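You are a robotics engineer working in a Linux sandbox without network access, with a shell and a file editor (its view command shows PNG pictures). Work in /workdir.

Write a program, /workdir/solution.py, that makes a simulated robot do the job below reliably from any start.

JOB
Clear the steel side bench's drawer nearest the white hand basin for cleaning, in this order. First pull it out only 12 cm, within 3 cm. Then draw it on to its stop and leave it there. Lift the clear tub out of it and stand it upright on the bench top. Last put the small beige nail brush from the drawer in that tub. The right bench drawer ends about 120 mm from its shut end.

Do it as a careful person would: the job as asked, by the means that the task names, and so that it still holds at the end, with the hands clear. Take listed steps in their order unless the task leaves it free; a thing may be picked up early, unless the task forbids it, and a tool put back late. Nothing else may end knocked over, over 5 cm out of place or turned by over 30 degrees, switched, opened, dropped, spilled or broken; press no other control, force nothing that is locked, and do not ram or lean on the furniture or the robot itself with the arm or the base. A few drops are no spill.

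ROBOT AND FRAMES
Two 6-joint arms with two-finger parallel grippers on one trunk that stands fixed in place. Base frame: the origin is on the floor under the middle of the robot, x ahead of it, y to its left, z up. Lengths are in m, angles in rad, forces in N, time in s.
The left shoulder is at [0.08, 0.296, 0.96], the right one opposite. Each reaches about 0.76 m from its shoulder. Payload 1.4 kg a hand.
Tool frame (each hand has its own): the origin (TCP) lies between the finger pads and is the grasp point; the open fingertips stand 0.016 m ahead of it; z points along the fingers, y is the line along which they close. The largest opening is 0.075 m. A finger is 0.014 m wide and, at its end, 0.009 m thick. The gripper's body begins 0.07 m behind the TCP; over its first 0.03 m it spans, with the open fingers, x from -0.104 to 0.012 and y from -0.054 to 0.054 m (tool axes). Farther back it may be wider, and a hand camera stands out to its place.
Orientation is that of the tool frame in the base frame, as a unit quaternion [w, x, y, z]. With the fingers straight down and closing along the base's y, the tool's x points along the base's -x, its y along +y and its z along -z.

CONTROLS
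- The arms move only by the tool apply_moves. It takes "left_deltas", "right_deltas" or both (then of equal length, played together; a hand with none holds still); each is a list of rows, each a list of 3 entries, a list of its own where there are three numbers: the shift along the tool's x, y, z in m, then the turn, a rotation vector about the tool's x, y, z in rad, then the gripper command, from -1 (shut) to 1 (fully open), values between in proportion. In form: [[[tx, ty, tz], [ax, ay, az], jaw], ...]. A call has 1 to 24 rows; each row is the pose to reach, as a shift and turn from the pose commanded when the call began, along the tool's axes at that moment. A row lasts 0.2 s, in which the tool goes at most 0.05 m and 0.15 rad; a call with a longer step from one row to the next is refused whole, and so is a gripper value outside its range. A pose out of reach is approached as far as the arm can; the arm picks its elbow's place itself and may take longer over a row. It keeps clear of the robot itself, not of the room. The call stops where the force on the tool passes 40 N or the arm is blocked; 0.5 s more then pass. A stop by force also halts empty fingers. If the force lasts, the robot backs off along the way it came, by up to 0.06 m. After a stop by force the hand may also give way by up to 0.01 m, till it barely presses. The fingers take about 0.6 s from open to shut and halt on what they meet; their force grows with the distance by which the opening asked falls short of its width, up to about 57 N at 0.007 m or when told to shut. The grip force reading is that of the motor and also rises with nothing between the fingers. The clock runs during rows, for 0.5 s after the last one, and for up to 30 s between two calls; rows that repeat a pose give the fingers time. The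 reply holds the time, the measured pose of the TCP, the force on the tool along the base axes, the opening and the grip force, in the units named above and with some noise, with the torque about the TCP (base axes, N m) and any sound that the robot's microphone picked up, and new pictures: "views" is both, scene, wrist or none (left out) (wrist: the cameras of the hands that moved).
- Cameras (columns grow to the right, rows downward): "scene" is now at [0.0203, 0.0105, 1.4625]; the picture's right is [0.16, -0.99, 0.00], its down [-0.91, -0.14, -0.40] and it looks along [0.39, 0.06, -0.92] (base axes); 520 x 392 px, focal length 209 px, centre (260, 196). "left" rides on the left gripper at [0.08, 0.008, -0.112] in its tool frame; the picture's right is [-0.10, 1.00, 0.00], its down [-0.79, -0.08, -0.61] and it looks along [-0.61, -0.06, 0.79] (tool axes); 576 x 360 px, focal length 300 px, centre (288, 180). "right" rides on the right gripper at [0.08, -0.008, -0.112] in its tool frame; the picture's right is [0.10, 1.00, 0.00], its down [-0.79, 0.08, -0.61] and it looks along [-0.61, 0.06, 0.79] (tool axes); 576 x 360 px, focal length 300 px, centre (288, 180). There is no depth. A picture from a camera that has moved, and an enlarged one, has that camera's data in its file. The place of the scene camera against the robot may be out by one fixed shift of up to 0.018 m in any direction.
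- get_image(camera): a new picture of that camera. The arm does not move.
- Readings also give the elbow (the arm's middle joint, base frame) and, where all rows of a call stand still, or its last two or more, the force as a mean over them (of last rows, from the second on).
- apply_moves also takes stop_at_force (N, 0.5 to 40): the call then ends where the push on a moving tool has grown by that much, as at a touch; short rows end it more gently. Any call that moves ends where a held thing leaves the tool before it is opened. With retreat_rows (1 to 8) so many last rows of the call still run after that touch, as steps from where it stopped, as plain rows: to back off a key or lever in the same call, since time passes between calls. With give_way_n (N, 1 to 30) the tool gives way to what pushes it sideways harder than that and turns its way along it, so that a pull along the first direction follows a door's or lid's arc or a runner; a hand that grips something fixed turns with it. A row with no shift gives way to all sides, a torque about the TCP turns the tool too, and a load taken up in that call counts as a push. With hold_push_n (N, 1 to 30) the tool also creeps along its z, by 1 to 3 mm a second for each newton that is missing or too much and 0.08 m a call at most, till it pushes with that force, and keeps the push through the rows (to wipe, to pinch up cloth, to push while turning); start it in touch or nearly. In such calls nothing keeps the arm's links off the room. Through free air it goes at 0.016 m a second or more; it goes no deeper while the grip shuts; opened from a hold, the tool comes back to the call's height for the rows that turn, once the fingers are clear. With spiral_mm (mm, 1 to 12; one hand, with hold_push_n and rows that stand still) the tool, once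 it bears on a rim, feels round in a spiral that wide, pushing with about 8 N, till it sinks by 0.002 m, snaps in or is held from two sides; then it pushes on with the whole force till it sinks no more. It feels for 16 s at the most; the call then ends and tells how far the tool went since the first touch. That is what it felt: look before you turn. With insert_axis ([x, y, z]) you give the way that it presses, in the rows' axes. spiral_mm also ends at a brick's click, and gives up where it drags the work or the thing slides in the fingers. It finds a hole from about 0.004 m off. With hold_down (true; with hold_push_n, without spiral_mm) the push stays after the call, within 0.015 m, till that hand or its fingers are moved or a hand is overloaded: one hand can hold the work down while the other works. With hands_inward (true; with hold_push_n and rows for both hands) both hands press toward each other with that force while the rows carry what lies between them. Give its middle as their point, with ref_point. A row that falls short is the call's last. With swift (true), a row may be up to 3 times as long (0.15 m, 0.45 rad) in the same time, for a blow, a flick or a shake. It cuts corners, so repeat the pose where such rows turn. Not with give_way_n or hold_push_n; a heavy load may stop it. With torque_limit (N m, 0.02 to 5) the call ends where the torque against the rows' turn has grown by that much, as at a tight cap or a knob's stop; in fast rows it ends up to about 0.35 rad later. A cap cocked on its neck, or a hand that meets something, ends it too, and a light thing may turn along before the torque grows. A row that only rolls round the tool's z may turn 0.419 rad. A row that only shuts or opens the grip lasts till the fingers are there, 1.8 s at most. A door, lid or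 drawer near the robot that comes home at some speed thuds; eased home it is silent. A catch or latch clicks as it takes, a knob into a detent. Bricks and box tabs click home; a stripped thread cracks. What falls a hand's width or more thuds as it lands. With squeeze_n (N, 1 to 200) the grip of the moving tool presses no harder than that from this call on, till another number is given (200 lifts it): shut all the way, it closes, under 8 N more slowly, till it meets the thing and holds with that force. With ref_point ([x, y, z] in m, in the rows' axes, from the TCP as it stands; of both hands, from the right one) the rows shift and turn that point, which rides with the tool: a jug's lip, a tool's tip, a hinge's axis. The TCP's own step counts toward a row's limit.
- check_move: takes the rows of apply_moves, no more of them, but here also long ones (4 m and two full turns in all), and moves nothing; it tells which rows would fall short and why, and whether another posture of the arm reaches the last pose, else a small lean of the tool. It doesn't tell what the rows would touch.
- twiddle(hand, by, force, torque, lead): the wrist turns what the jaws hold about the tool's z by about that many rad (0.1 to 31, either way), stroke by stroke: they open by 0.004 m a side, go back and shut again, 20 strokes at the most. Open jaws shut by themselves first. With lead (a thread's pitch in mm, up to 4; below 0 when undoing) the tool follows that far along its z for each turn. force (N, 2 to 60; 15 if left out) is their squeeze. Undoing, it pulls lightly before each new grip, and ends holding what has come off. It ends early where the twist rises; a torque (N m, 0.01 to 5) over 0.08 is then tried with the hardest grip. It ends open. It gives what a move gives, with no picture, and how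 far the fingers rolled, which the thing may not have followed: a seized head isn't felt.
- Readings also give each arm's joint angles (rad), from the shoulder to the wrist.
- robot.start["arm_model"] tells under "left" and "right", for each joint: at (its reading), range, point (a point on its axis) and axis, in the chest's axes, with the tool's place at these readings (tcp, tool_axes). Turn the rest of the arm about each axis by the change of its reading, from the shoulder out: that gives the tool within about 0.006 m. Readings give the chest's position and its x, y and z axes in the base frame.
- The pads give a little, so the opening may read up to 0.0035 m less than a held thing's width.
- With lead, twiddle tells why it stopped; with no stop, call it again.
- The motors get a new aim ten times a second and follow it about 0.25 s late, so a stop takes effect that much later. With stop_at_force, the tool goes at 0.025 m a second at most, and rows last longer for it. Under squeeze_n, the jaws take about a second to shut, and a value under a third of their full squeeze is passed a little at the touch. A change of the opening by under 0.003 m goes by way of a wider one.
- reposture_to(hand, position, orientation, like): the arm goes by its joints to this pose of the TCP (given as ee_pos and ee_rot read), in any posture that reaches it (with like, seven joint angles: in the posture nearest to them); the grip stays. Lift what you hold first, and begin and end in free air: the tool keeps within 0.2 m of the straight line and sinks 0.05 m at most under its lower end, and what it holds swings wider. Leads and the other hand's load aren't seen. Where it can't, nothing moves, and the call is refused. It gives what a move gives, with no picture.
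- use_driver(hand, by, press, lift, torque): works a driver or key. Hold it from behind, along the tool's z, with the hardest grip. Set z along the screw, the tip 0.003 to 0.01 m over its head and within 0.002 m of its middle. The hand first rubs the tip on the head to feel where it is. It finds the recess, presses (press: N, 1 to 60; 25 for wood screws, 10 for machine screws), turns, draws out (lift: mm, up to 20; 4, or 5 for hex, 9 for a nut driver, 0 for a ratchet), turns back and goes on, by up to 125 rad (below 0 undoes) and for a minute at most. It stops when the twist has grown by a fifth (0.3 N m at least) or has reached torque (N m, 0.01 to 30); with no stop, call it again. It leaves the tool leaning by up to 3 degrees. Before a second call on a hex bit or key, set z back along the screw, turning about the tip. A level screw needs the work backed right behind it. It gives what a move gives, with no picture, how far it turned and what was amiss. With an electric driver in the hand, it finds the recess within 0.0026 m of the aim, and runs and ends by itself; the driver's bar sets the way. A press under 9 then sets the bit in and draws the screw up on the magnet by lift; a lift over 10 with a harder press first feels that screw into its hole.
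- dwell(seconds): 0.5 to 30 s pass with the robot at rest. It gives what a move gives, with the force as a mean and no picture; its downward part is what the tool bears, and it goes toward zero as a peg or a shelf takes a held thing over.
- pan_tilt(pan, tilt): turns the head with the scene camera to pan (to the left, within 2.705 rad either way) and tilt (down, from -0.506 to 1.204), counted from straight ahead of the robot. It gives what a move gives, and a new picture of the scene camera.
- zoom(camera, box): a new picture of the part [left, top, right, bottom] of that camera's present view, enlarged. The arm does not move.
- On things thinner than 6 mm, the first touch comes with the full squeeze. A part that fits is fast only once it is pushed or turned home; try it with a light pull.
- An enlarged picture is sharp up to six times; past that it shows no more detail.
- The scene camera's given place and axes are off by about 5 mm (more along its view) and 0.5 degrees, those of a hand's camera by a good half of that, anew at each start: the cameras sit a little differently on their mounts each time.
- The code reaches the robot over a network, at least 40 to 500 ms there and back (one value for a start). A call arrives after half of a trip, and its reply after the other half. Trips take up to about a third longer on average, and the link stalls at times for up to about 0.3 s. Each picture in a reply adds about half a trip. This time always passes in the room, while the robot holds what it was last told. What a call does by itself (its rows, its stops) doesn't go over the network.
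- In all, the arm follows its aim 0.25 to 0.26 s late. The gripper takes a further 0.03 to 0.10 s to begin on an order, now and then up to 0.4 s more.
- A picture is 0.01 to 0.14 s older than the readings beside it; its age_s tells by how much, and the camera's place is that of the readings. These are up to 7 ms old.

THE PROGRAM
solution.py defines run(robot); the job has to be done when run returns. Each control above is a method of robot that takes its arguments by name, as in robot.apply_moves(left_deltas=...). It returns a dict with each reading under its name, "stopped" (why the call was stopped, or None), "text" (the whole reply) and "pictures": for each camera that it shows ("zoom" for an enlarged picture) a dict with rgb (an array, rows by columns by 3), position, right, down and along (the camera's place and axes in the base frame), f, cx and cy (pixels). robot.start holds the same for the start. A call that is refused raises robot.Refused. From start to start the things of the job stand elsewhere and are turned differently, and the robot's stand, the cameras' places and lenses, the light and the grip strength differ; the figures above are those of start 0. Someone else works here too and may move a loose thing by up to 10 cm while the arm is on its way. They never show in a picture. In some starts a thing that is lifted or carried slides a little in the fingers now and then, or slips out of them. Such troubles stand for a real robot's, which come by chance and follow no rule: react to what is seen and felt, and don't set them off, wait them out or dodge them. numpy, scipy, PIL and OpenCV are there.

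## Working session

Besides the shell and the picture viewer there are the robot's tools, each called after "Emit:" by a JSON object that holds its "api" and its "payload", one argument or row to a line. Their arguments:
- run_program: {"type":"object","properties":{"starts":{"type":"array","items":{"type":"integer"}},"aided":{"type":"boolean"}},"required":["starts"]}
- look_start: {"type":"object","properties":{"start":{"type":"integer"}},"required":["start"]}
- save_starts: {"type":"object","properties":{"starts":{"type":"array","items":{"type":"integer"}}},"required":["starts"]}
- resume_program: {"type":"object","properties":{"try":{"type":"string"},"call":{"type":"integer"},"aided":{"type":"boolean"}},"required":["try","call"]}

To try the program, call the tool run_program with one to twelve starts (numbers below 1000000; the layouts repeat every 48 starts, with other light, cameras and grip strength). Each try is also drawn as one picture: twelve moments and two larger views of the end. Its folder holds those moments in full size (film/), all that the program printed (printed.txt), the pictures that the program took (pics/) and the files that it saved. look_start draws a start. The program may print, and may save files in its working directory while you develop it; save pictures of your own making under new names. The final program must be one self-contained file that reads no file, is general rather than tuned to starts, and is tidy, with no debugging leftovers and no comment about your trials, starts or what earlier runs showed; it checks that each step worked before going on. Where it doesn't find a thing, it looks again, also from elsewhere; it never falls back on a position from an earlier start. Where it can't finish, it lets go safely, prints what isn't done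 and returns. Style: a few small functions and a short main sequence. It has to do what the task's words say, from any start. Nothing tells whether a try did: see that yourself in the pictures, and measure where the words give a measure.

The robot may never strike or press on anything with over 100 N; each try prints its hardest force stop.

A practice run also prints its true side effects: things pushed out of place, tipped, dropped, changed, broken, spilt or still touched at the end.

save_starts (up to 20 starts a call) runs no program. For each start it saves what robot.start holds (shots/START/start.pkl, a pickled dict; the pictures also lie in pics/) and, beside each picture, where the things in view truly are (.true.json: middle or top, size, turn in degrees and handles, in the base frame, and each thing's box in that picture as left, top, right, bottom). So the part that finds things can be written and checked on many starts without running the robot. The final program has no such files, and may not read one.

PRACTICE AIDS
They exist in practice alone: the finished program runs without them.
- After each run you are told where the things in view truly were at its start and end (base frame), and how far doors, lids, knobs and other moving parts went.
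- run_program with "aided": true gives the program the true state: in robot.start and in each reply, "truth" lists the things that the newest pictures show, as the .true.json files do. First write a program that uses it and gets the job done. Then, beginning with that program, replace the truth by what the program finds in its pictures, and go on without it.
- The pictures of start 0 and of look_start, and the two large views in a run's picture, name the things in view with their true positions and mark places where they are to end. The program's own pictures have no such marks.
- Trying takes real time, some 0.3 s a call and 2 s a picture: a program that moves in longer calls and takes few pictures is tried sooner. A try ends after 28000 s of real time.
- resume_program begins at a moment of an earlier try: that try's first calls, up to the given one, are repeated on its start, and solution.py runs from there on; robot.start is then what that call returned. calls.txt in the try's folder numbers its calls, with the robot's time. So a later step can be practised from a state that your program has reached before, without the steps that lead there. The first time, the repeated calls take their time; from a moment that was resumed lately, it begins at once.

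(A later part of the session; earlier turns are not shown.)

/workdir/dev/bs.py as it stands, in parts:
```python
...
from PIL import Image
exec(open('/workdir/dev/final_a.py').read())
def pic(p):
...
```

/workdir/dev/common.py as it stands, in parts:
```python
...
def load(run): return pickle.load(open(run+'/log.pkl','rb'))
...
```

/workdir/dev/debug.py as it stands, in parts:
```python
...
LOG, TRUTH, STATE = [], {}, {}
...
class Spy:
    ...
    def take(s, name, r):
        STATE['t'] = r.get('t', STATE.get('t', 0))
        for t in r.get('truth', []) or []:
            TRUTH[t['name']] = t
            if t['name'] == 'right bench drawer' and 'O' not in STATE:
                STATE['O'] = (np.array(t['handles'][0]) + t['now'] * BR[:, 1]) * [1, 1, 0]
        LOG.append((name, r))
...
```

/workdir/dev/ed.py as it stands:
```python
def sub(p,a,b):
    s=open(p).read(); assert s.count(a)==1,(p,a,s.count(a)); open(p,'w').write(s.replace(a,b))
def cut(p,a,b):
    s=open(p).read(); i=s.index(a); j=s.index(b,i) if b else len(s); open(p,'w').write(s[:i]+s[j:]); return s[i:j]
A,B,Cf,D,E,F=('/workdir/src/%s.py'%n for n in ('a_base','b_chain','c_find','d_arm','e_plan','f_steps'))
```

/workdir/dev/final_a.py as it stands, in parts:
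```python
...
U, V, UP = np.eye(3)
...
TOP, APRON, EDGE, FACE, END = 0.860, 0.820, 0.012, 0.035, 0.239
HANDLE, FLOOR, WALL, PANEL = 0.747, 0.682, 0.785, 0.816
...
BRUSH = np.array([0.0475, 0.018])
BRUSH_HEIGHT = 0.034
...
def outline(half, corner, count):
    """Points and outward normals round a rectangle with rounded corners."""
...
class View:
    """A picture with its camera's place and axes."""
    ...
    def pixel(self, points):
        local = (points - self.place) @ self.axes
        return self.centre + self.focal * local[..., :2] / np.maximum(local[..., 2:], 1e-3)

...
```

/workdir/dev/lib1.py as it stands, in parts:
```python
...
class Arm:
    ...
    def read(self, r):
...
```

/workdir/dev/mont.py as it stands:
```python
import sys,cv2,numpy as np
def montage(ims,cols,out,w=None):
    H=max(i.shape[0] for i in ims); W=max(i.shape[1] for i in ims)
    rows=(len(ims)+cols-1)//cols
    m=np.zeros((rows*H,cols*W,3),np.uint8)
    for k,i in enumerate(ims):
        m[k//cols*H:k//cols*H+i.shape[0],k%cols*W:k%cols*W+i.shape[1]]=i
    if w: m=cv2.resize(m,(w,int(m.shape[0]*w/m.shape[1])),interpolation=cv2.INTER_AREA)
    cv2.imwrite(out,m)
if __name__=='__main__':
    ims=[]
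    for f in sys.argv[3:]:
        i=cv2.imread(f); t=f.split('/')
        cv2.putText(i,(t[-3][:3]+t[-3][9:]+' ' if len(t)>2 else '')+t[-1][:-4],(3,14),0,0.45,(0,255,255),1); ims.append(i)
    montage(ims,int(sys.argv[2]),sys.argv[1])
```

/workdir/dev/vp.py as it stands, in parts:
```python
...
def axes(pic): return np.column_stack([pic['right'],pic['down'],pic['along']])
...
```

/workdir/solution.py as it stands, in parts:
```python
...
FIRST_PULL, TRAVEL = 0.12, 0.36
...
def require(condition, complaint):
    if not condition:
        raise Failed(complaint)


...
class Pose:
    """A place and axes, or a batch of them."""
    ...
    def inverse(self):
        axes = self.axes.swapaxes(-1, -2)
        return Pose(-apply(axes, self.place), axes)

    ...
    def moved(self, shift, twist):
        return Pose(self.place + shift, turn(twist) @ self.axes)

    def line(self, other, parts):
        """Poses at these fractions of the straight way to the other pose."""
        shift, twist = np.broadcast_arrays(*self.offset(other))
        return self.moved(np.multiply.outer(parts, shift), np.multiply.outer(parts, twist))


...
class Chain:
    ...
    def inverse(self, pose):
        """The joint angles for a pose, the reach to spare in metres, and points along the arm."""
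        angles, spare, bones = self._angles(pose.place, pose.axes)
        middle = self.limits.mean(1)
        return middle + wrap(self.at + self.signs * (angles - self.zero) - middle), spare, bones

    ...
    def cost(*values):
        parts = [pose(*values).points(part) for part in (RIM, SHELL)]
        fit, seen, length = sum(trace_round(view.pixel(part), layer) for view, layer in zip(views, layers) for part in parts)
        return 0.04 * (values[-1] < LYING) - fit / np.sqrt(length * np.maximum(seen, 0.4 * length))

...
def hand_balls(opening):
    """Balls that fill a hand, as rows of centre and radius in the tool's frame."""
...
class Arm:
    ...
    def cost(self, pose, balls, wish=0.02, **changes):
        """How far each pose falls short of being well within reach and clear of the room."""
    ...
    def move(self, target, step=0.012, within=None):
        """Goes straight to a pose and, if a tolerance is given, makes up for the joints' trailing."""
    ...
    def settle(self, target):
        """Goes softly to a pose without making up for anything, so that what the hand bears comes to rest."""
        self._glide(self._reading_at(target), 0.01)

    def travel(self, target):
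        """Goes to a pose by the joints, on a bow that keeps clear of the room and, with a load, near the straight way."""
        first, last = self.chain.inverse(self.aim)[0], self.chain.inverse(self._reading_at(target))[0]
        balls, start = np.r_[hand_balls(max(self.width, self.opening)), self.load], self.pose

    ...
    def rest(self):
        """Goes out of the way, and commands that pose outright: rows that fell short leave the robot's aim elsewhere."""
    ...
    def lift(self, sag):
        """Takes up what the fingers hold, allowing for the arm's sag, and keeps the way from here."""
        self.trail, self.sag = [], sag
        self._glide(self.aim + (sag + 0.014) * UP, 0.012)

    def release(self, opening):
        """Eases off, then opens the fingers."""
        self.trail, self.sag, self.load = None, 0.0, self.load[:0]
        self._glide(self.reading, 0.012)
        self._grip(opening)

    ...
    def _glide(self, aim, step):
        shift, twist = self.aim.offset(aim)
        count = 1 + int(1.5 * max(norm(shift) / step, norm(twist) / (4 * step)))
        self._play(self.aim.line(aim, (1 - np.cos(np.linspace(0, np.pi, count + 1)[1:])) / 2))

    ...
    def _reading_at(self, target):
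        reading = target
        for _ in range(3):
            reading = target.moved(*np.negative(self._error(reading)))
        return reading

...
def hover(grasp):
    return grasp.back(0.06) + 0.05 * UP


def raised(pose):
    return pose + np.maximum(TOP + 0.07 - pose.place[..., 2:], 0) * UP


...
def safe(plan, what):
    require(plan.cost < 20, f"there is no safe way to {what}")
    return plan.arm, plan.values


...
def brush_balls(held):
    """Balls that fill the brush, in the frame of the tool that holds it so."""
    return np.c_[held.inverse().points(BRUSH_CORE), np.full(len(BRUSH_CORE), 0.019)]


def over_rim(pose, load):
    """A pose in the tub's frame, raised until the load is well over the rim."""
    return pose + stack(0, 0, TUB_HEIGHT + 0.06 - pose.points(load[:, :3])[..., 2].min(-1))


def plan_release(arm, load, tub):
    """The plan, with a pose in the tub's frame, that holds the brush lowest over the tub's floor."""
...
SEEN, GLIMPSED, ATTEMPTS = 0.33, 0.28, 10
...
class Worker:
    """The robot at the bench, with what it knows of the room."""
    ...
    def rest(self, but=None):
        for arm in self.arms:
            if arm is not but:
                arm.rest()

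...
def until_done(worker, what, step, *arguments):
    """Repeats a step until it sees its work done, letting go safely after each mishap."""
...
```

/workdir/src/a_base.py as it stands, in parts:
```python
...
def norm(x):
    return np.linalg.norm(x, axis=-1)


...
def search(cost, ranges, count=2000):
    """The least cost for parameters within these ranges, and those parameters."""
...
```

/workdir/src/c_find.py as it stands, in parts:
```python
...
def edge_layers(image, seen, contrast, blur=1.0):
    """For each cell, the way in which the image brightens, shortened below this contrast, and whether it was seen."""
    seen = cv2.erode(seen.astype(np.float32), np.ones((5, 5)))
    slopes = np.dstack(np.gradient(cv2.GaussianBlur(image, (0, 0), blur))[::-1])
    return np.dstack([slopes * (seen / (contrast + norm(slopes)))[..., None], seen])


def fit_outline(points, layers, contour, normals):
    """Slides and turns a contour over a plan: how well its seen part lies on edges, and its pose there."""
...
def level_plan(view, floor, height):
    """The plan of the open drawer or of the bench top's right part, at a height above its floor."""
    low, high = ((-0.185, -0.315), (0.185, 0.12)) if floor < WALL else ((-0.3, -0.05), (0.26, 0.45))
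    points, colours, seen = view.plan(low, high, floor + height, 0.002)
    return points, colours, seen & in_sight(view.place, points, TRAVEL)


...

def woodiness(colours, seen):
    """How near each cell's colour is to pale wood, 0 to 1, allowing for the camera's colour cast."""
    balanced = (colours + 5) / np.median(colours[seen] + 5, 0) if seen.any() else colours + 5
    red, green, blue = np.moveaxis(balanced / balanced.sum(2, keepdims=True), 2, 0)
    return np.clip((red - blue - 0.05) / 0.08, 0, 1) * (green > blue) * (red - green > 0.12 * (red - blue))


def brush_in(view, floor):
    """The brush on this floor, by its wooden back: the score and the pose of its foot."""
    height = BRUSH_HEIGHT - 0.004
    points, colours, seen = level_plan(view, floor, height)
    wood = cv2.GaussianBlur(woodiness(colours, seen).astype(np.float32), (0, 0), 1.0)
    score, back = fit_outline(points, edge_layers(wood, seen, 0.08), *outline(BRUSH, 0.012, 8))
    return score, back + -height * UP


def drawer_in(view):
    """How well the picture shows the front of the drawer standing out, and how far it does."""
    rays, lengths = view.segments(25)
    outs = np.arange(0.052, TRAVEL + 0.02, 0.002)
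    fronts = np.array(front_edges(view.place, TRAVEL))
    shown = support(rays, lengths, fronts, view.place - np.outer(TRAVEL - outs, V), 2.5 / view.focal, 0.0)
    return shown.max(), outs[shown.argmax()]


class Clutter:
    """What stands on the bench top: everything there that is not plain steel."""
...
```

View /workdir/view/a.png

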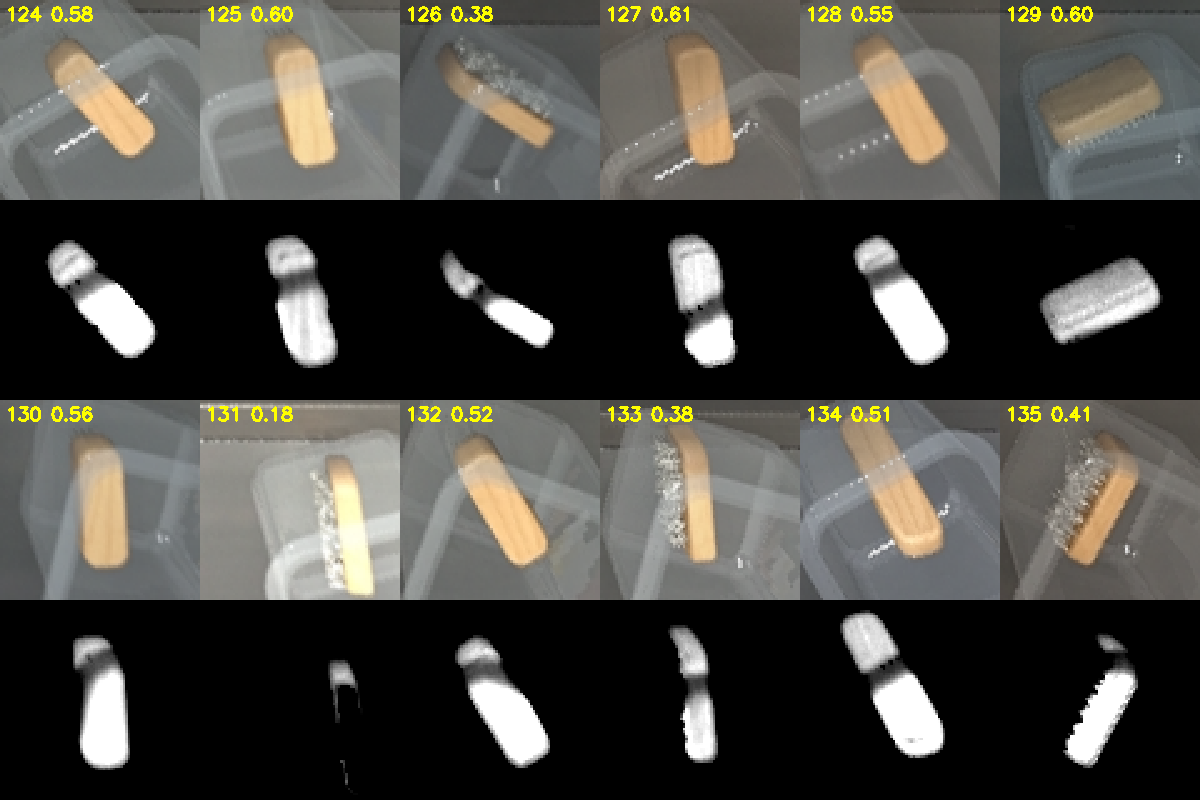

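View /workdir/runs/029_start135/film.png

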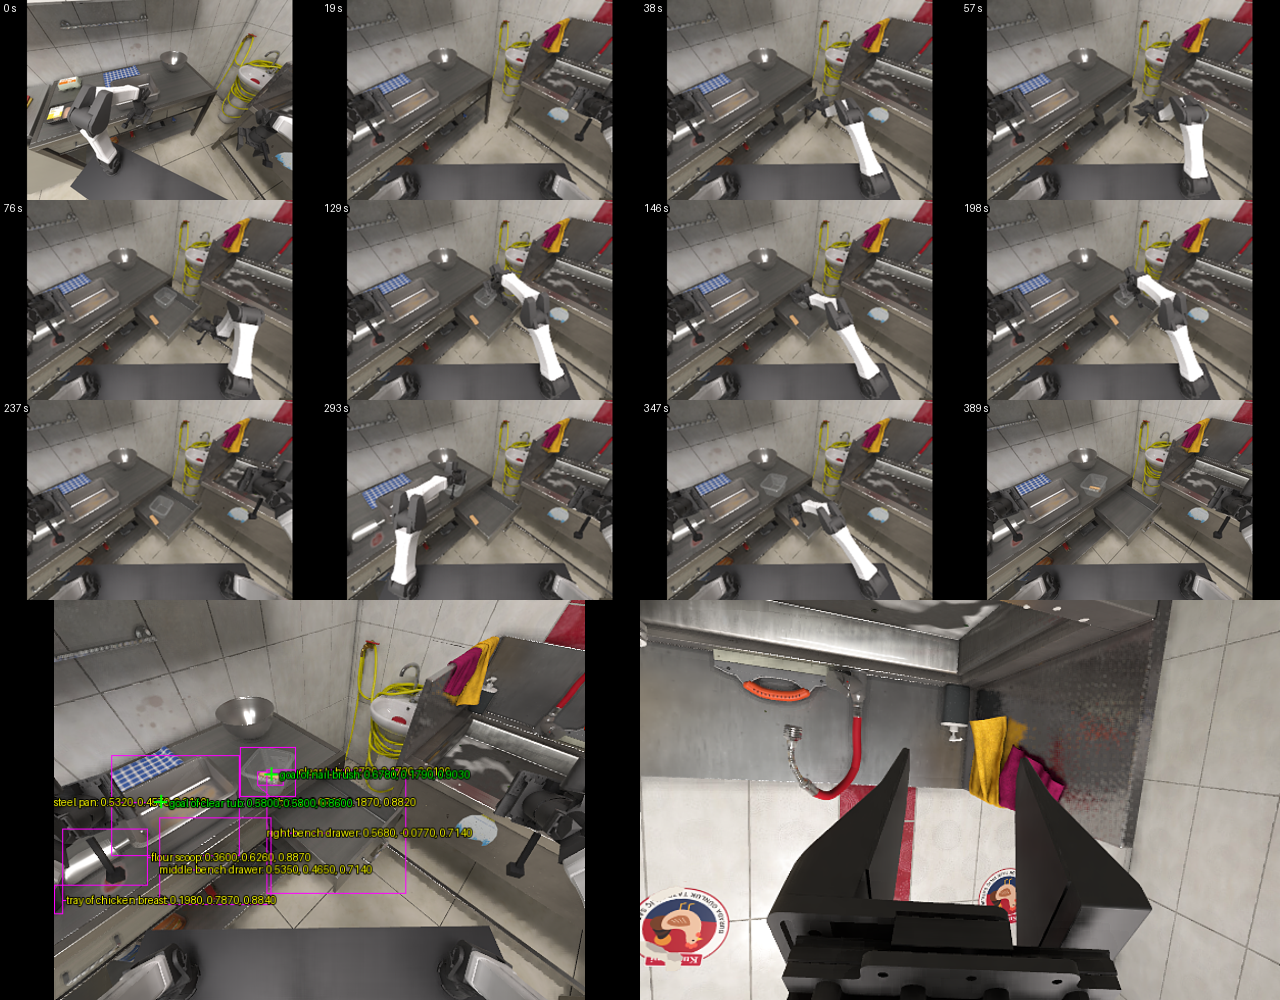

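```bash
cd /workdir; for r in 135 133 128; do echo == $r; awk '{printf "%s:%s:%s ", $1,$2,substr($4,1,4)}' runs/029_start$r/calls.txt | cut -c560-2100; echo; done; cat dev/common.py
```

```text
== 135
m 45:91.7:zoom 46:94.8:zoom 47:129.0:appl 48:129.2:get_ 49:134.2:appl 50:134.3:get_ 51:135.7:zoom 52:138.6:appl 53:139.7:appl 54:142.9:appl 55:144.3:appl 56:146.0:appl 57:149.2:appl 58:155.5:appl 59:156.3:repo 60:156.4:zoom 61:158.1:zoom 62:159.7:zoom 63:161.0:zoom 64:163.8:zoom 65:198.3:appl 66:198.4:get_ 67:203.8:appl 68:204.0:get_ 69:205.6:zoom 70:208.1:appl 71:211.4:appl 72:212.6:appl 73:214.6:appl 74:216.5:appl 75:218.3:appl 76:219.2:appl 77:221.4:appl 78:224.1:appl 79:224.9:appl 80:226.8:appl 81:230.0:appl 82:236.7:appl 83:239.3:appl 84:240.2:repo 85:240.3:zoom 86:241.9:zoom 87:243.7:zoom 88:245.0:zoom 89:247.8:zoom 90:261.9:appl 91:262.0:get_ 92:266.4:appl 93:266.6:get_ 94:268.1:zoom 95:270.5:appl 96:273.8:appl 97:274.8:appl 98:276.9:appl 99:278.7:appl 100:279.9:appl 101:284.1:appl 102:288.5:appl 103:289.6:appl 104:292.8:appl 105:293.7:appl 106:295.5:appl 107:298.8:appl 108:304.2:appl 109:305.0:repo 110:305.1:zoom 111:306.7:zoom 112:308.6:zoom 113:310.2:zoom 114:311.9:zoom 115:313.1:zoom 116:329.2:appl 117:329.3:get_ 118:334.4:appl 119:334.5:get_ 120:335.7:zoom 121:337.6:appl 122:338.4:appl 123:341.9:appl 124:343.8:appl 125:347.4:appl 126:350.9:appl 127:353.3:appl 128:359.1:appl 129:359.2:get_ 130:361.0:zoom 131:363.6:appl 132:366.5:appl 133:367.3:appl 134:369.6:appl 135:372.4:appl 136:379.2:appl 137:380.8:appl 138:381.6:repo 139:381.8:zoom 140:383.3:zoom 141:385.0:zoom 142:386.0:zoom 143:388.7:zoom 

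== 133
m 45:97.5:zoom 46:100.0:zoom 47:101.5:zoom 48:104.7:zoom 49:139.2:appl 50:139.6:get_ 51:145.3:appl 52:145.5:get_ 53:147.2:zoom 54:149.8:appl 55:153.2:appl 56:154.6:appl 57:156.9:appl 58:158.8:appl 59:160.1:appl 60:164.2:appl 61:169.1:appl 62:170.8:appl 63:173.5:appl 64:174.5:appl 65:176.5:appl 66:179.5:appl 67:186.8:appl 68:187.8:appl 69:188.8:repo 70:189.1:zoom 71:191.1:zoom 72:193.3:zoom 73:195.2:zoom 74:197.5:zoom 75:199.1:zoom 76:218.6:appl 77:218.9:get_ 78:223.4:appl 79:223.7:get_ 80:225.2:zoom 81:227.4:appl 82:231.1:appl 83:233.5:appl 84:234.5:appl 85:236.7:appl 86:240.2:appl 87:247.2:appl 88:248.2:repo 89:248.5:zoom 90:250.4:zoom 91:252.4:zoom 92:253.9:zoom 93:274.5:appl 94:274.8:get_ 95:289.8:appl 96:290.1:get_ 97:297.0:appl 98:297.3:get_ 99:299.0:zoom 100:301.1:appl 101:305.0:appl 102:306.4:appl 103:309.0:appl 104:310.0:appl 105:311.8:appl 106:315.4:appl 107:321.4:appl 108:322.5:repo 109:322.7:zoom 110:324.5:zoom 111:326.8:zoom 112:328.2:zoom 113:344.5:appl 114:344.8:get_ 115:349.7:appl 116:350.0:get_ 117:351.2:zoom 118:353.3:appl 119:356.9:appl 120:358.9:appl 121:362.7:appl 122:366.3:appl 123:368.9:appl 124:373.6:appl 125:373.9:get_ 126:376.0:zoom 127:379.0:appl 128:382.6:appl 129:383.8:appl 130:385.7:appl 131:389.1:appl 132:396.1:appl 133:397.6:appl 134:398.6:repo 135:398.9:zoom 136:400.7:zoom 137:402.6:zoom 138:404.1:zoom 139:406.8:zoom 

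== 128
m 45:87.6:zoom 46:88.7:zoom 47:91.4:zoom 48:107.1:appl 49:107.2:get_ 50:112.6:appl 51:112.7:get_ 52:114.2:zoom 53:116.7:appl 54:119.7:appl 55:120.5:appl 56:122.4:appl 57:124.2:appl 58:125.8:appl 59:129.3:appl 60:130.1:appl 61:131.9:appl 62:134.9:appl 63:141.4:appl 64:142.2:repo 65:142.2:zoom 66:143.8:zoom 67:145.7:zoom 68:146.9:zoom 69:149.6:zoom 70:183.2:appl 71:183.3:get_ 72:187.7:appl 73:187.8:get_ 74:189.4:zoom 75:191.8:appl 76:195.2:appl 77:197.1:appl 78:198.9:appl 79:200.2:appl 80:200.9:appl 81:206.3:appl 82:208.9:appl 83:209.7:appl 84:210.4:appl 85:212.4:appl 86:213.2:appl 87:214.9:appl 88:218.3:appl 89:225.2:appl 90:226.4:appl 91:227.2:repo 92:227.2:zoom 93:228.9:zoom 94:230.8:zoom 95:232.1:zoom 96:234.9:zoom 97:249.8:appl 98:249.8:get_ 99:254.5:appl 100:254.6:get_ 101:256.1:zoom 102:258.5:appl 103:261.7:appl 104:262.7:appl 105:264.5:appl 106:266.2:appl 107:267.4:appl 108:271.2:appl 109:276.6:appl 110:277.5:appl 111:278.5:appl 112:279.6:appl 113:282.8:appl 114:283.5:appl 115:285.3:appl 116:288.3:appl 117:293.7:appl 118:294.5:repo 119:294.6:zoom 120:296.1:zoom 121:298.0:zoom 122:299.2:zoom 123:301.4:zoom 124:302.6:zoom 125:322.4:appl 126:322.5:get_ 127:326.5:appl 128:326.6:get_ 129:327.8:zoom 130:329.6:appl 131:332.9:appl 132:333.7:appl 133:334.5:appl 134:335.6:appl 135:337.2:appl 136:338.2:appl 137:339.8:appl 138:343.1:appl 139:349.4:appl 140:350.1:repo 141:350.2:zoom 142:351.6:zoom 143:353.6:zoom 144:354.8:zoom 145:372.2:appl 146:372.3:get_ 147:379.2:appl 148:379.2:get_ 149:380.4:zoom 150:382.4:appl 151:385

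import sys; sys.path.insert(0,'/workdir/dev')
exec(open('/workdir/dev/lib0.py').read()+open('/workdir/dev/lib1.py').read())
import cv2,glob,json
from mont import montage
np.set_printoptions(precision=3,suppress=True,linewidth=160)
U=unit([1,-1,0]); V=unit([1,1,0]); BR=np.column_stack([U,V,UP])
def load(run): return pickle.load(open(run+'/log.pkl','rb'))
def get(L,n,i=0): return [r for m,r in L if m==n][i]
def tr(r): return {t['name']:t for t in r.get('truth',[])}
def origin(start):
    t=json.load(open(f'/workdir/shots/{start%48}/pics/000_scene.true.json'))['things']
    h=np.array([x for x in t if x['name']=='right bench drawer'][0]['handles'][0]); h[2]=0
    return h
def snum(run): return int(run.rstrip('/').split('start')[-1].split('_')[0])
def rect(pic,O,A,B,ar,br,S=1000,grid=0.02,gamma=0.8):
    a,b=np.meshgrid(np.arange(*ar,1/S),np.arange(br[1],br[0],-1/S))
    uv=project(pic,O+a[...,None]*A+b[...,None]*B).astype(np.float32)
    im=cv2.remap(pic['rgb'][:,:,::-1],uv[...,0],uv[...,1],cv2.INTER_CUBIC)
    im=(255*(im/255.)**gamma).astype(np.uint8)
    if grid:
        ga=np.arange(np.ceil(ar[0]/grid),ar[1]/grid)*grid; gb=np.arange(np.ceil(br[0]/grid),br[1]/grid)*grid
        for x in ga:
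            for y in gb: cv2.circle(im,(int(round((x-ar[0])*S)),int(round((br[1]-y)*S))),1,(0,0,255),-1)
        for x in ga[::2]: cv2.putText(im,'%d'%round(x*100),(int((x-ar[0])*S)-8,12),0,0.4,(0,255,255))
        for y in gb[::2]: cv2.putText(im,'%d'%round(y*100),(2,int((br[1]-y)*S)+4),0,0.4,(0,255,255))
    return im
```

```bash
cd /workdir; python3 - <<'E'
import glob,re,numpy as np
rows=[]
for f in sorted(glob.glob('runs/0[12]*/detail.txt')):
    L=open(f).read().split('\n')
    for i,l in enumerate(L):
        m=re.search(r'#\d+ (\S+) . rows (\d+).* lag \[\s*(-?\d+)\s+(-?\d+)\s+(-?\d+)\] (\d+)',l)
        if m:
            lag=np.linalg.norm([int(m[k]) for k in (3,4,5)])
            if lag>38 or int(m[6])>=7:
                nx=[x for x in L[i+1:i+4] if 'stops so far' not in x][0]
                rows.append((lag,int(m[6]),f[5:-11],m[1].split('.')[-1],'BLOCKED' if 'blocked' in nx else nx.split()[2].split('.')[-1] if len(nx.split())>2 else ''))
rows.sort()
print(len(rows))
for r in rows[-22:]: print('%.0f'%r[0],*r[1:])
print('--');
for r in rows:
    if r[-1]=='BLOCKED': print('%.0f'%r[0],*r[1:])
E
grep -h "blocked" runs/0[12]*/detail.txt | grep TEXT | cut -c1-80 | sort | uniq -c | head -20
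```

```text
305
80 1 017_start2 travel 121
80 12 025_start71 let_go release
81 0 017_start2 travel 136
81 1 017_start2 travel 125
82 0 017_start2 travel 220
82 1 017_start2 move the
83 1 017_start2 travel 218
83 1 017_start2 travel 219
84 1 017_start2 travel 220
85 1 017_start2 move the
85 1 017_start2 move travel
85 1 017_start2 move the
86 1 017_start2 move travel
86 1 017_start2 move the
86 1 017_start2 travel 222
86 1 017_start2 move the
86 1 017_start2 move the
86 1 017_start2 move travel
86 1 017_start2 move travel
86 1 017_start2 move travel
87 1 017_start2 move travel
87 1 017_start2 move travel
--
40 7 026_start69 move BLOCKED
      1   150 TEXT stopped in row 2 (right hand): the arm was blocked; the commanded pos
      1   153 TEXT stopped in row 8 (right hand): the arm was blocked; the commanded pos
```

```bash
cd /workdir; python3 - <<'E'
import glob,re,numpy as np
rows=[]
for f in sorted(glob.glob('runs/02[0156]*/detail.txt')+glob.glob('runs/019*/detail.txt')):
    L=[l for l in open(f).read().split('\n') if 'stops so far' not in l]
    for i,l in enumerate(L):
        if ('.settle' in l and 'right_tub' not in l) or 'stopped in row 2 (right hand): the arm was blocked; the commanded pose is now the measured one'==l[11:]:
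            m=re.search(r'at \[(.*?)\] lag \[\s*(-?\d+)\s+(-?\d+)\s+(-?\d+)\] (\d+).*foot (\S+) tilt (\d+)',L[i-1]); n=re.search(r'rows (\d+).*lag \[(.*?)\] (\d+).*foot (\S+) tilt (\d+)',l)
            if m and float(m[6])>0.8: rows.append((np.linalg.norm([int(m[k]) for k in (2,3,4)]),m[5],'foot',m[6],'tilt',m[7],f[5:-11],n.groups() if n else 'BLOCKED'))
rows.sort()
print(len(rows), np.percentile([r[0] for r in rows],[10,50,90]))
for r in rows[-14:]: print('%.0f'%r[0],*r[1:])
E
```

```text
58 [25.31553276 40.38557269 57.69896117]
47 9 foot 0.855 tilt 26 026_start92 ('13', ' -1  -4 -19', '3', '0.850', '28')
49 5 foot 0.892 tilt 7 026_start47 ('13', ' 3 -1  3', '2', '0.857', '8')
49 7 foot 0.889 tilt 5 019_start22 ('13', '2 5 1', '1', '0.857', '5')
49 8 foot 0.890 tilt 4 021_start45 ('13', ' 4  2 -1', '1', '0.858', '3')
51 8 foot 0.879 tilt 18 020_start31 ('15', ' -1  -1 -15', '2', '0.851', '20')
56 9 foot 0.876 tilt 20 026_start86 ('14', ' 1 -1 -8', '1', '0.852', '22')
57 8 foot 0.870 tilt 12 021_start31 ('15', ' -2  -6 -12', '3', '0.855', '14')
57 8 foot 0.881 tilt 11 020_start29 ('15', ' 1  1 -5', '0', '0.855', '11')
58 9 foot 0.867 tilt 18 026_start79 ('15', '  0  -2 -12', '2', '0.852', '19')
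61 9 foot 0.866 tilt 17 025_start52 ('16', '  2  -2 -16', '2', '0.850', '18')
62 9 foot 0.881 tilt 25 021_start40 ('17', '  1   0 -10', '1', '0.850', '26')
62 9 foot 0.865 tilt 21 019_start18 ('16', '  1  -2 -13', '2', '0.852', '22')
63 10 foot 0.877 tilt 22 019_start16 ('15', '-1  1 -3', '0', '0.851', '23')
68 9 foot 0.877 tilt 19 019_start4 ('18', '  1  -1 -11', '2', '0.852', '20')
```

```bash
cd /workdir; cat > dev/bset.py <<'E'
import sys, glob, pickle, json, numpy as np
BR = np.column_stack([np.array([1., -1, 0]) / 2 ** .5, np.array([1., 1, 0]) / 2 ** .5, [0, 0, 1]])
out = []
for f in sorted(sum((glob.glob('/workdir/runs/%s_*/log.pkl' % r) for r in sys.argv[2:]), [])):
    try: L = pickle.load(open(f, 'rb'))
    except Exception as e: print(f, e); continue
    O, truth, last = None, {}, None
    for name, r in L:
        for t in r.get('truth', []) or []:
            truth[t['name']] = t
            if t['name'] == 'right bench drawer' and O is None: O = (np.array(t['handles'][0]) + t['now'] * BR[:, 1]) * [1, 1, 0]
        if 'view' in r and 'nail brush' in truth and truth['right bench drawer']['now'] > 0.35 and 'pull_drawer' not in name and 'carry_brush' not in name:
            p = list(r['pictures'].values())[0]; t = truth['nail brush']
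            key = (name, tuple(t['centre']), round(p['f']), tuple(np.round(r['view'][0], 2)))
            if key == last or ('carry_tub' in name): continue
            last = key
            out.append(dict(run=f.split('/')[-2], name=name, pic=p, view=r['view'], c=(np.array(t['centre']) - O) @ BR, yaw=t['yaw'] + 45, tilt=t.get('tilt'), size=t.get('size')))
print(len(out)); pickle.dump(out, open(sys.argv[1], 'wb'))
E
mkdir -p /tmp/d; python3 dev/bset.py /tmp/d/b1.pkl 019 020 021 025 026; python3 - <<'E'
import pickle,collections
S=pickle.load(open('/tmp/d/b1.pkl','rb'))
print(collections.Counter(s['name'] for s in S).most_common())
print(collections.Counter((s['c'][2]<0.8, s['tilt']//30*30) for s in S))
print(len({s['run'] for s in S}))
E
```

```text
950
[('stand_tub.find.overview.look._enlarged', 312), ('put_brush.stand_tub.find.overview.look._enlarged', 168), ('put_brush.find.overview.look._enlarged', 168), ('stand_tub.overview.look._enlarged', 54), ('put_brush.approach.survey.look', 46), ('put_brush.approach.check_unmoved.overview.look._enlarged', 44), ('put_brush.approach.check_unmoved.look', 37), ('stand_tub.approach.check_unmoved.overview.look._enlarged', 31), ('stand_tub.approach.survey.look', 26), ('stand_tub.approach.check_unmoved.look', 24), ('stand_tub.view', 8), ('stand_tub.approach.survey.look.view', 7), ('stand_tub.approach.check_unmoved.look.view', 7), ('put_brush.approach.survey.look.view', 7), ('put_brush.approach.check_unmoved.look.view', 7), ('put_brush.find.survey.look.view', 2), ('put_brush.find.survey.look', 2)]
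Counter({(np.True_, 0): 772, (np.False_, 0): 100, (np.False_, 60): 32, (np.False_, 90): 28, (np.True_, 60): 7, (np.True_, 90): 7, (np.False_, 180): 4})
41
```

```bash
cd /workdir; cat > dev/bt.py <<'E'
import sys, pickle, numpy as np, cv2
from PIL import Image
exec(open('/workdir/dev/final_a.py').read())
old_in, old_wood = brush_in, woodiness
exec(open('/workdir/src/c_find.py').read())
def view_of(s):
    v = View(s['pic']); v.place, v.axes, v.seen = s['view']; return v
def old(view, floor):
    global woodiness
    keep, woodiness = woodiness, old_wood
    try: return old_in(view, floor)
    finally: woodiness = keep
def err(s, b): return 1000 * norm(b.place[:2] - s['c'][:2])
def tiles_of(S):
    T = []
    for s in S:
        v = view_of(s); floor = FLOOR if s['c'][2] < 0.8 else TOP
        points, colours, seen = level_plan(v, floor, 0.03)
        col, row = ((s['c'][:2] - points[0, 0, :2]) / 0.002).astype(int)
        (so, bo), (sn, bn) = old(v, floor), brush_in(v, floor)
        w = brushiness(colours, seen)
        cut = lambda a: cv2.resize(cv2.copyMakeBorder(a, 40, 40, 40, 40, cv2.BORDER_CONSTANT)[row:row + 80, col:col + 80], (160, 160), interpolation=cv2.INTER_NEAREST)
        a, b = cut(colours.astype(np.uint8)), cut(np.dstack([(255 * np.clip(w, 0, 1)).astype(np.uint8)] * 3))
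        for im, sc, p in ((a, so, bo), (b, sn, bn)):
            q = p.points(np.array([[1, 1, 0], [1, -1, 0], [-1, -1, 0], [-1, 1, 0]]) * np.r_[BRUSH, 0])[:, :2]
            cv2.polylines(im, [(80 + 1000 * (q - s['c'][:2])).astype(np.int32)], True, (0, 255, 0), 1)
            cv2.putText(im, '%.2f %.0f' % (sc, err(s, p)), (3, 14), 0, 0.5, (255, 255, 0), 1)
        cv2.putText(a, '%s %s %d' % (s['run'][1:3] + s['run'][9:], 'H' if v.place[2] > 1.4 else 'h', s['tilt']), (3, 155), 0, 0.45, (0, 255, 255), 1)
        T.append(np.vstack([a, b]))
    while len(T) % 8: T.append(0 * T[0])
    Image.fromarray(np.vstack([np.hstack(T[i:i + 8]) for i in range(0, len(T), 8)])).save('/workdir/view/a.png')
def aimed(s):
    v = view_of(s); px = v.pixel(s['c'])
    if not ((px > 15).all() and (px < np.array(v.rgb.shape[1::-1]) - 15).all()): return False
    return 'put_brush' in s['name'] or s['c'][2] < 0.8
def distinct(S):
    seen, out = set(), []
    for s in S:
        k = (s['run'], tuple(np.round(s['c'], 3)), tuple(np.round(s['view'][0], 1)))
        if k not in seen and aimed(s): seen.add(k); out.append(s)
    return out
E
python3 - <<'E'
exec(open('/workdir/dev/ed.py').read())
old=cut(Cf,'def woodiness','def drawer_in')
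sub(Cf,'def drawer_in','''def woodiness(colours, seen):
    """How near each cell's colour is to pale wood, 0 to 1, allowing for the camera's colour cast and for glare."""
    balanced = (colours + 5) / np.median(colours[seen] + 5, 0) if seen.any() else colours + 5
    red, green, blue = np.moveaxis(balanced / balanced.sum(2, keepdims=True), 2, 0)
    warm = (red - green > 0.12 * (red - blue)) | ((colours[..., 0] > 240) & (colours[..., 2] > 120))
    return (np.clip((red - blue - 0.05) / 0.08, 0, 1) * (green > blue) * warm).astype(np.float32)


def brushiness(colours, seen):
    """Wood, and the speckle of bristles right beside it, 0 to 1."""
    wood, grey = woodiness(colours, seen), np.log(colours.mean(2) + 10)
    peaks, pits = (cv2.morphologyEx(grey, kind, np.ones((3, 3))) for kind in (cv2.MORPH_CLOSE, cv2.MORPH_OPEN))
    speckle = np.clip((cv2.medianBlur(peaks - pits, 5) - 0.05) / 0.05, 0, 1)
    return np.maximum(wood, speckle * cv2.dilate(cv2.erode(wood, np.ones((3, 3))), np.ones((25, 25))))


def brush_in(view, floor):
    """The brush on this floor, on its bristles, side or back: the score and the pose of its foot."""
    height = BRUSH_HEIGHT - 0.004
    points, colours, seen = level_plan(view, floor, height)
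    layers = edge_layers(cv2.GaussianBlur(brushiness(colours, seen), (0, 0), 1.0), seen, 0.08)
    score, back = fit_outline(points, layers, *outline(BRUSH, 0.012, 8))
    return score, back + -height * UP


def drawer_in''')
E
python3 - <<'E'
exec(open('/workdir/dev/bt.py').read())
S=distinct(pickle.load(open('/tmp/d/b1.pkl','rb')))
print(len(S))
tiles_of(sorted([s for s in S if s['tilt']>45], key=lambda s: s['c'][2])[:24])
E
```

```text
181
```

View /workdir/view/a.png

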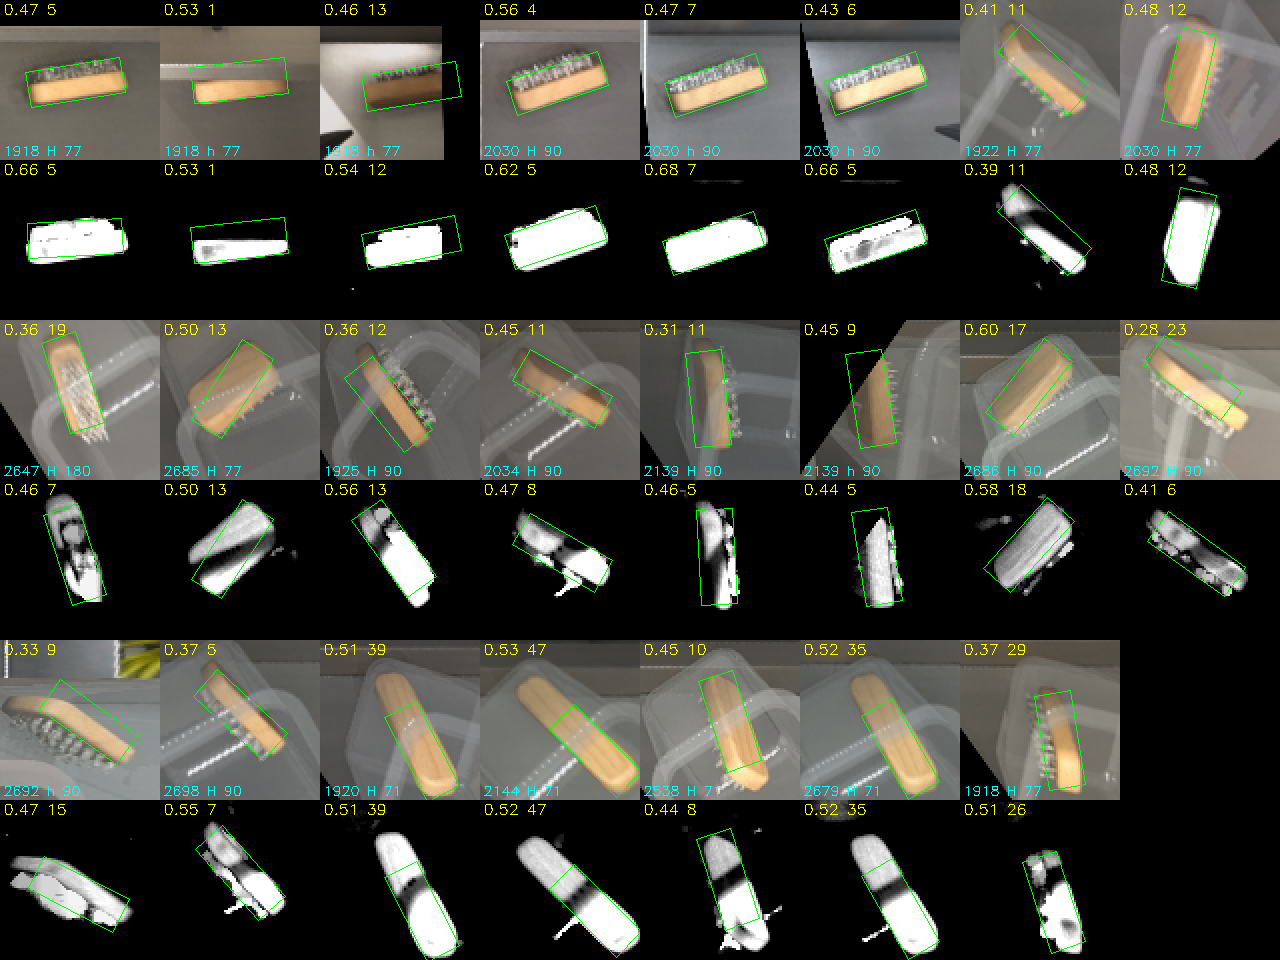

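```bash
cd /workdir; cat > dev/bt2.py <<'E'
exec(open('/workdir/dev/bt.py').read())
np.set_printoptions(precision=2, suppress=True, linewidth=150)
A_ = pickle.load(open(sys.argv[1], 'rb')); S = distinct(A_)
R = {}; worst = []
for s in S:
    v = view_of(s); floor = FLOOR if s['c'][2] < 0.8 else TOP
    k = ('drawer' if floor == FLOOR else 'top', 'head' if v.place[2] > 1.4 else 'hand', 'flat' if s['tilt'] < 45 else 'tipped')
    row = []
    for f in (old, brush_in):
        sc, b = f(v, floor); side = abs((b.place - s['c']) @ b.axes[:, 1]) * 1000
        row += [sc, err(s, b), side]
    R.setdefault(k, []).append(row)
    if floor == FLOOR: worst.append((row[4] - row[1] + 100 * (row[0] - row[3]), len(worst), s))
for k, r in sorted(R.items()):
    r = np.array(r); print(k, len(r))
    for n, j in (('old', 0), ('new', 3)):
        ok = r[:, j] > 0.33
        print('   ', n, 'score', np.percentile(r[:, j], [0, 10, 50]), 'unseen', (~ok).sum(), 'err', np.percentile(r[ok, j + 1], [50, 90, 100]), 'side', np.percentile(r[ok, j + 2], [50, 90, 100]))
tiles_of([w[2] for w in sorted(worst, reverse=True)[:8]])
F_ = []
for s in A_[::3]:
    v = view_of(s); floor = TOP if s['c'][2] < 0.8 else FLOOR
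    F_.append((brush_in(v, floor)[0], old(v, floor)[0], s['run'], s['name'][-30:], floor))
print(*['%.2f %.2f %s %s %s' % f for f in sorted(F_)[-6:]], sep='\n')
E
python3 dev/bt2.py /tmp/d/b1.pkl
```

```text
Still running in the background as job /tmp/bash_jobs.1000/61ea2abc69de (pid 1954).
```

View /workdir/view/a.png

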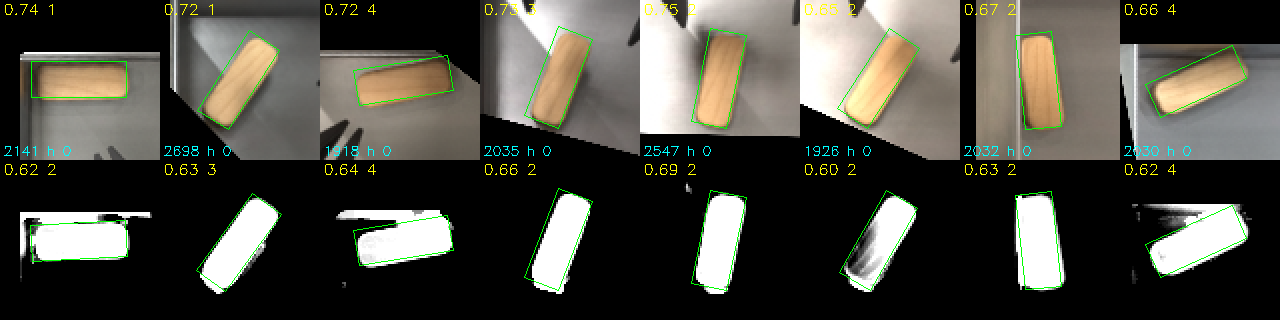

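```bash
cat /tmp/bash_jobs.1000/61ea2abc69de/stdout /tmp/bash_jobs.1000/61ea2abc69de/stderr; ps aux --sort=-%cpu | head -4 | cut -c1-200; free -m
```

```text
USER       PID %CPU %MEM    VSZ   RSS TTY      STAT START   TIME COMMAND
root         1  0.9  0.3  67556 13104 ?        S<Ll 16:20   0:27 /process_api --firecracker-init --addr 0.0.0.0:2024 --max-ws-buffer-size 32768 --block-local-connections --log-vsock-port 5002 --contro
               total        used        free      shared  buff/cache   available
Mem:            3987        1141        2770          13         298        2845
Swap:              0           0           0
```

```bash
cat /tmp/bash_jobs.1000/61ea2abc69de/stdout /tmp/bash_jobs.1000/61ea2abc69de/stderr
```

```text
('drawer', 'hand', 'flat') 84
    old score [0.   0.52 0.64] unseen 3 err [ 3.6   6.37 37.82] side [ 2.03  5.45 30.19]
    new score [0.   0.54 0.63] unseen 3 err [ 3.6   6.37 37.82] side [ 2.05  5.45 30.19]
('drawer', 'hand', 'tipped') 4
    old score [0.43 0.44 0.46] unseen 0 err [ 6.37 11.32 13.13] side [2.98 6.93 8.21]
    new score [0.53 0.53 0.6 ] unseen 0 err [ 5.99 10.37 11.68] side [0.93 3.8  4.82]
('drawer', 'head', 'flat') 49
    old score [0.45 0.54 0.63] unseen 0 err [3.75 6.46 8.86] side [1.96 5.56 8.61]
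    new score [0.46 0.53 0.63] unseen 0 err [3.75 6.19 7.72] side [1.96 4.55 7.35]
('drawer', 'head', 'tipped') 2
    old score [0.47 0.48 0.52] unseen 0 err [4.76 5.14 5.23] side [2.2  2.56 2.65]
    new score [0.62 0.62 0.64] unseen 0 err [4.93 5.   5.02] side [2.7  3.48 3.68]
('top', 'hand', 'tipped') 2
    old score [0.33 0.34 0.39] unseen 0 err [9.13 9.24 9.27] side [5.99 8.3  8.88]
    new score [0.44 0.45 0.46] unseen 0 err [ 9.53 13.52 14.52] side [ 8.07 12.41 13.5 ]
('top', 'head', 'flat') 25
    old score [0.5  0.54 0.6 ] unseen 0 err [2.77 4.86 7.04] side [1.28 3.19 7.04]
    new score [0.53 0.54 0.6 ] unseen 0 err [2.77 4.8  7.04] side [1.51 3.19 7.04]
('top', 'head', 'tipped') 15
    old score [0.28 0.33 0.45] unseen 2 err [13.45 38.01 46.96] side [10.49 15.73 16.6 ]
    new score [0.39 0.42 0.5 ] unseen 0 err [11.52 37.37 46.96] side [ 5.18 12.12 18.  ]
0.26 0.26 025_start63 put_brush.approach.survey.look 0.86
0.26 0.20 021_start39 b.find.overview.look._enlarged 0.86
0.29 0.29 020_start29 ub.approach.check_unmoved.look 0.86
0.29 0.30 020_start27 ub.approach.check_unmoved.look 0.86
0.34 0.36 020_start28 ub.approach.check_unmoved.look 0.86
0.34 0.36 021_start42 proach.check_unmoved.look.view 0.86
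```

```bash
cd /workdir; python3 - <<'E'
exec(open('/workdir/dev/ed.py').read())
sub(D,'''comes to rest."""
        self._glide(self._reading_at(target), 0.01)
''','''comes to rest."""
        try:
            self._glide(self._reading_at(target), 0.01)
        except Failed:
            require(self.width > 0.001, "the load slipped from the fingers")
            self._glide(self._reading_at(target), 0.01)
''')
E
cat > dev/drop3.py <<'E'


def run(robot):
    worker = Worker(robot); room = worker.room
    until_done(worker, "pull", pull_drawer, TRAVEL)
    until_done(worker, "stand the tub on the bench top", stand_tub)
    rng = np.random.default_rng(int(abs(robot.start['left_ee_pos'][0]) * 1e4))
    plain, left = carry_brush, [4]
    def dropping(worker, arm, brush, tub):
        t = TRUTH['nail brush']; c = (np.array(t['centre']) - STATE['O']) @ BR
        print('at', c.round(3), 'tilt', t['tilt'], 'err', np.round(1000 * (brush.place - c) @ brush.axes)[:2], end=' ')
        if not left[0]: print(); return plain(worker, arm, brush, tub)
        try: arm.take(0.025, 0.045, "the brush")
        finally: print('w %.3f' % arm.width)
        left[0] -= 1
        arm.load = brush_balls(brush.inverse() @ arm.pose)
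        inside = safe(plan_release(arm, arm.load, tub), "put the brush in the tub")[1]
        high = tub @ over_rim(inside, arm.load)
        arm.lift(sag=0.006); arm.move(hover(arm.pose)); arm.move(raised(arm.pose), 0.02)
        start = arm.pose; part = rng.uniform(0.2, 0.9); mid = start.line(high, part)
        mid = Pose(np.r_[np.clip(mid.place[:2], (-0.12, -0.22), (0.12, -0.04)), mid.place[2]], mid.axes).moved(0 * U, rng.normal(size=3) * 0.2)
        if arm.cost(mid, hand_balls(0.04)) < 3: arm.travel(mid)
        arm.release(0.06)
    globals().update(carry_brush=dropping, ATTEMPTS=14)
    try:
        until_done(worker, "put the brush in the tub", put_brush)
        print("Done.")
    except (Failed, robot.Refused) as reason:
        print("Not done:", reason)
E
cat src/[a-f]_*.py dev/drop3.py dev/debug.py > solution.py; python3 -m py_compile solution.py && echo ok
```

```text
ok
```

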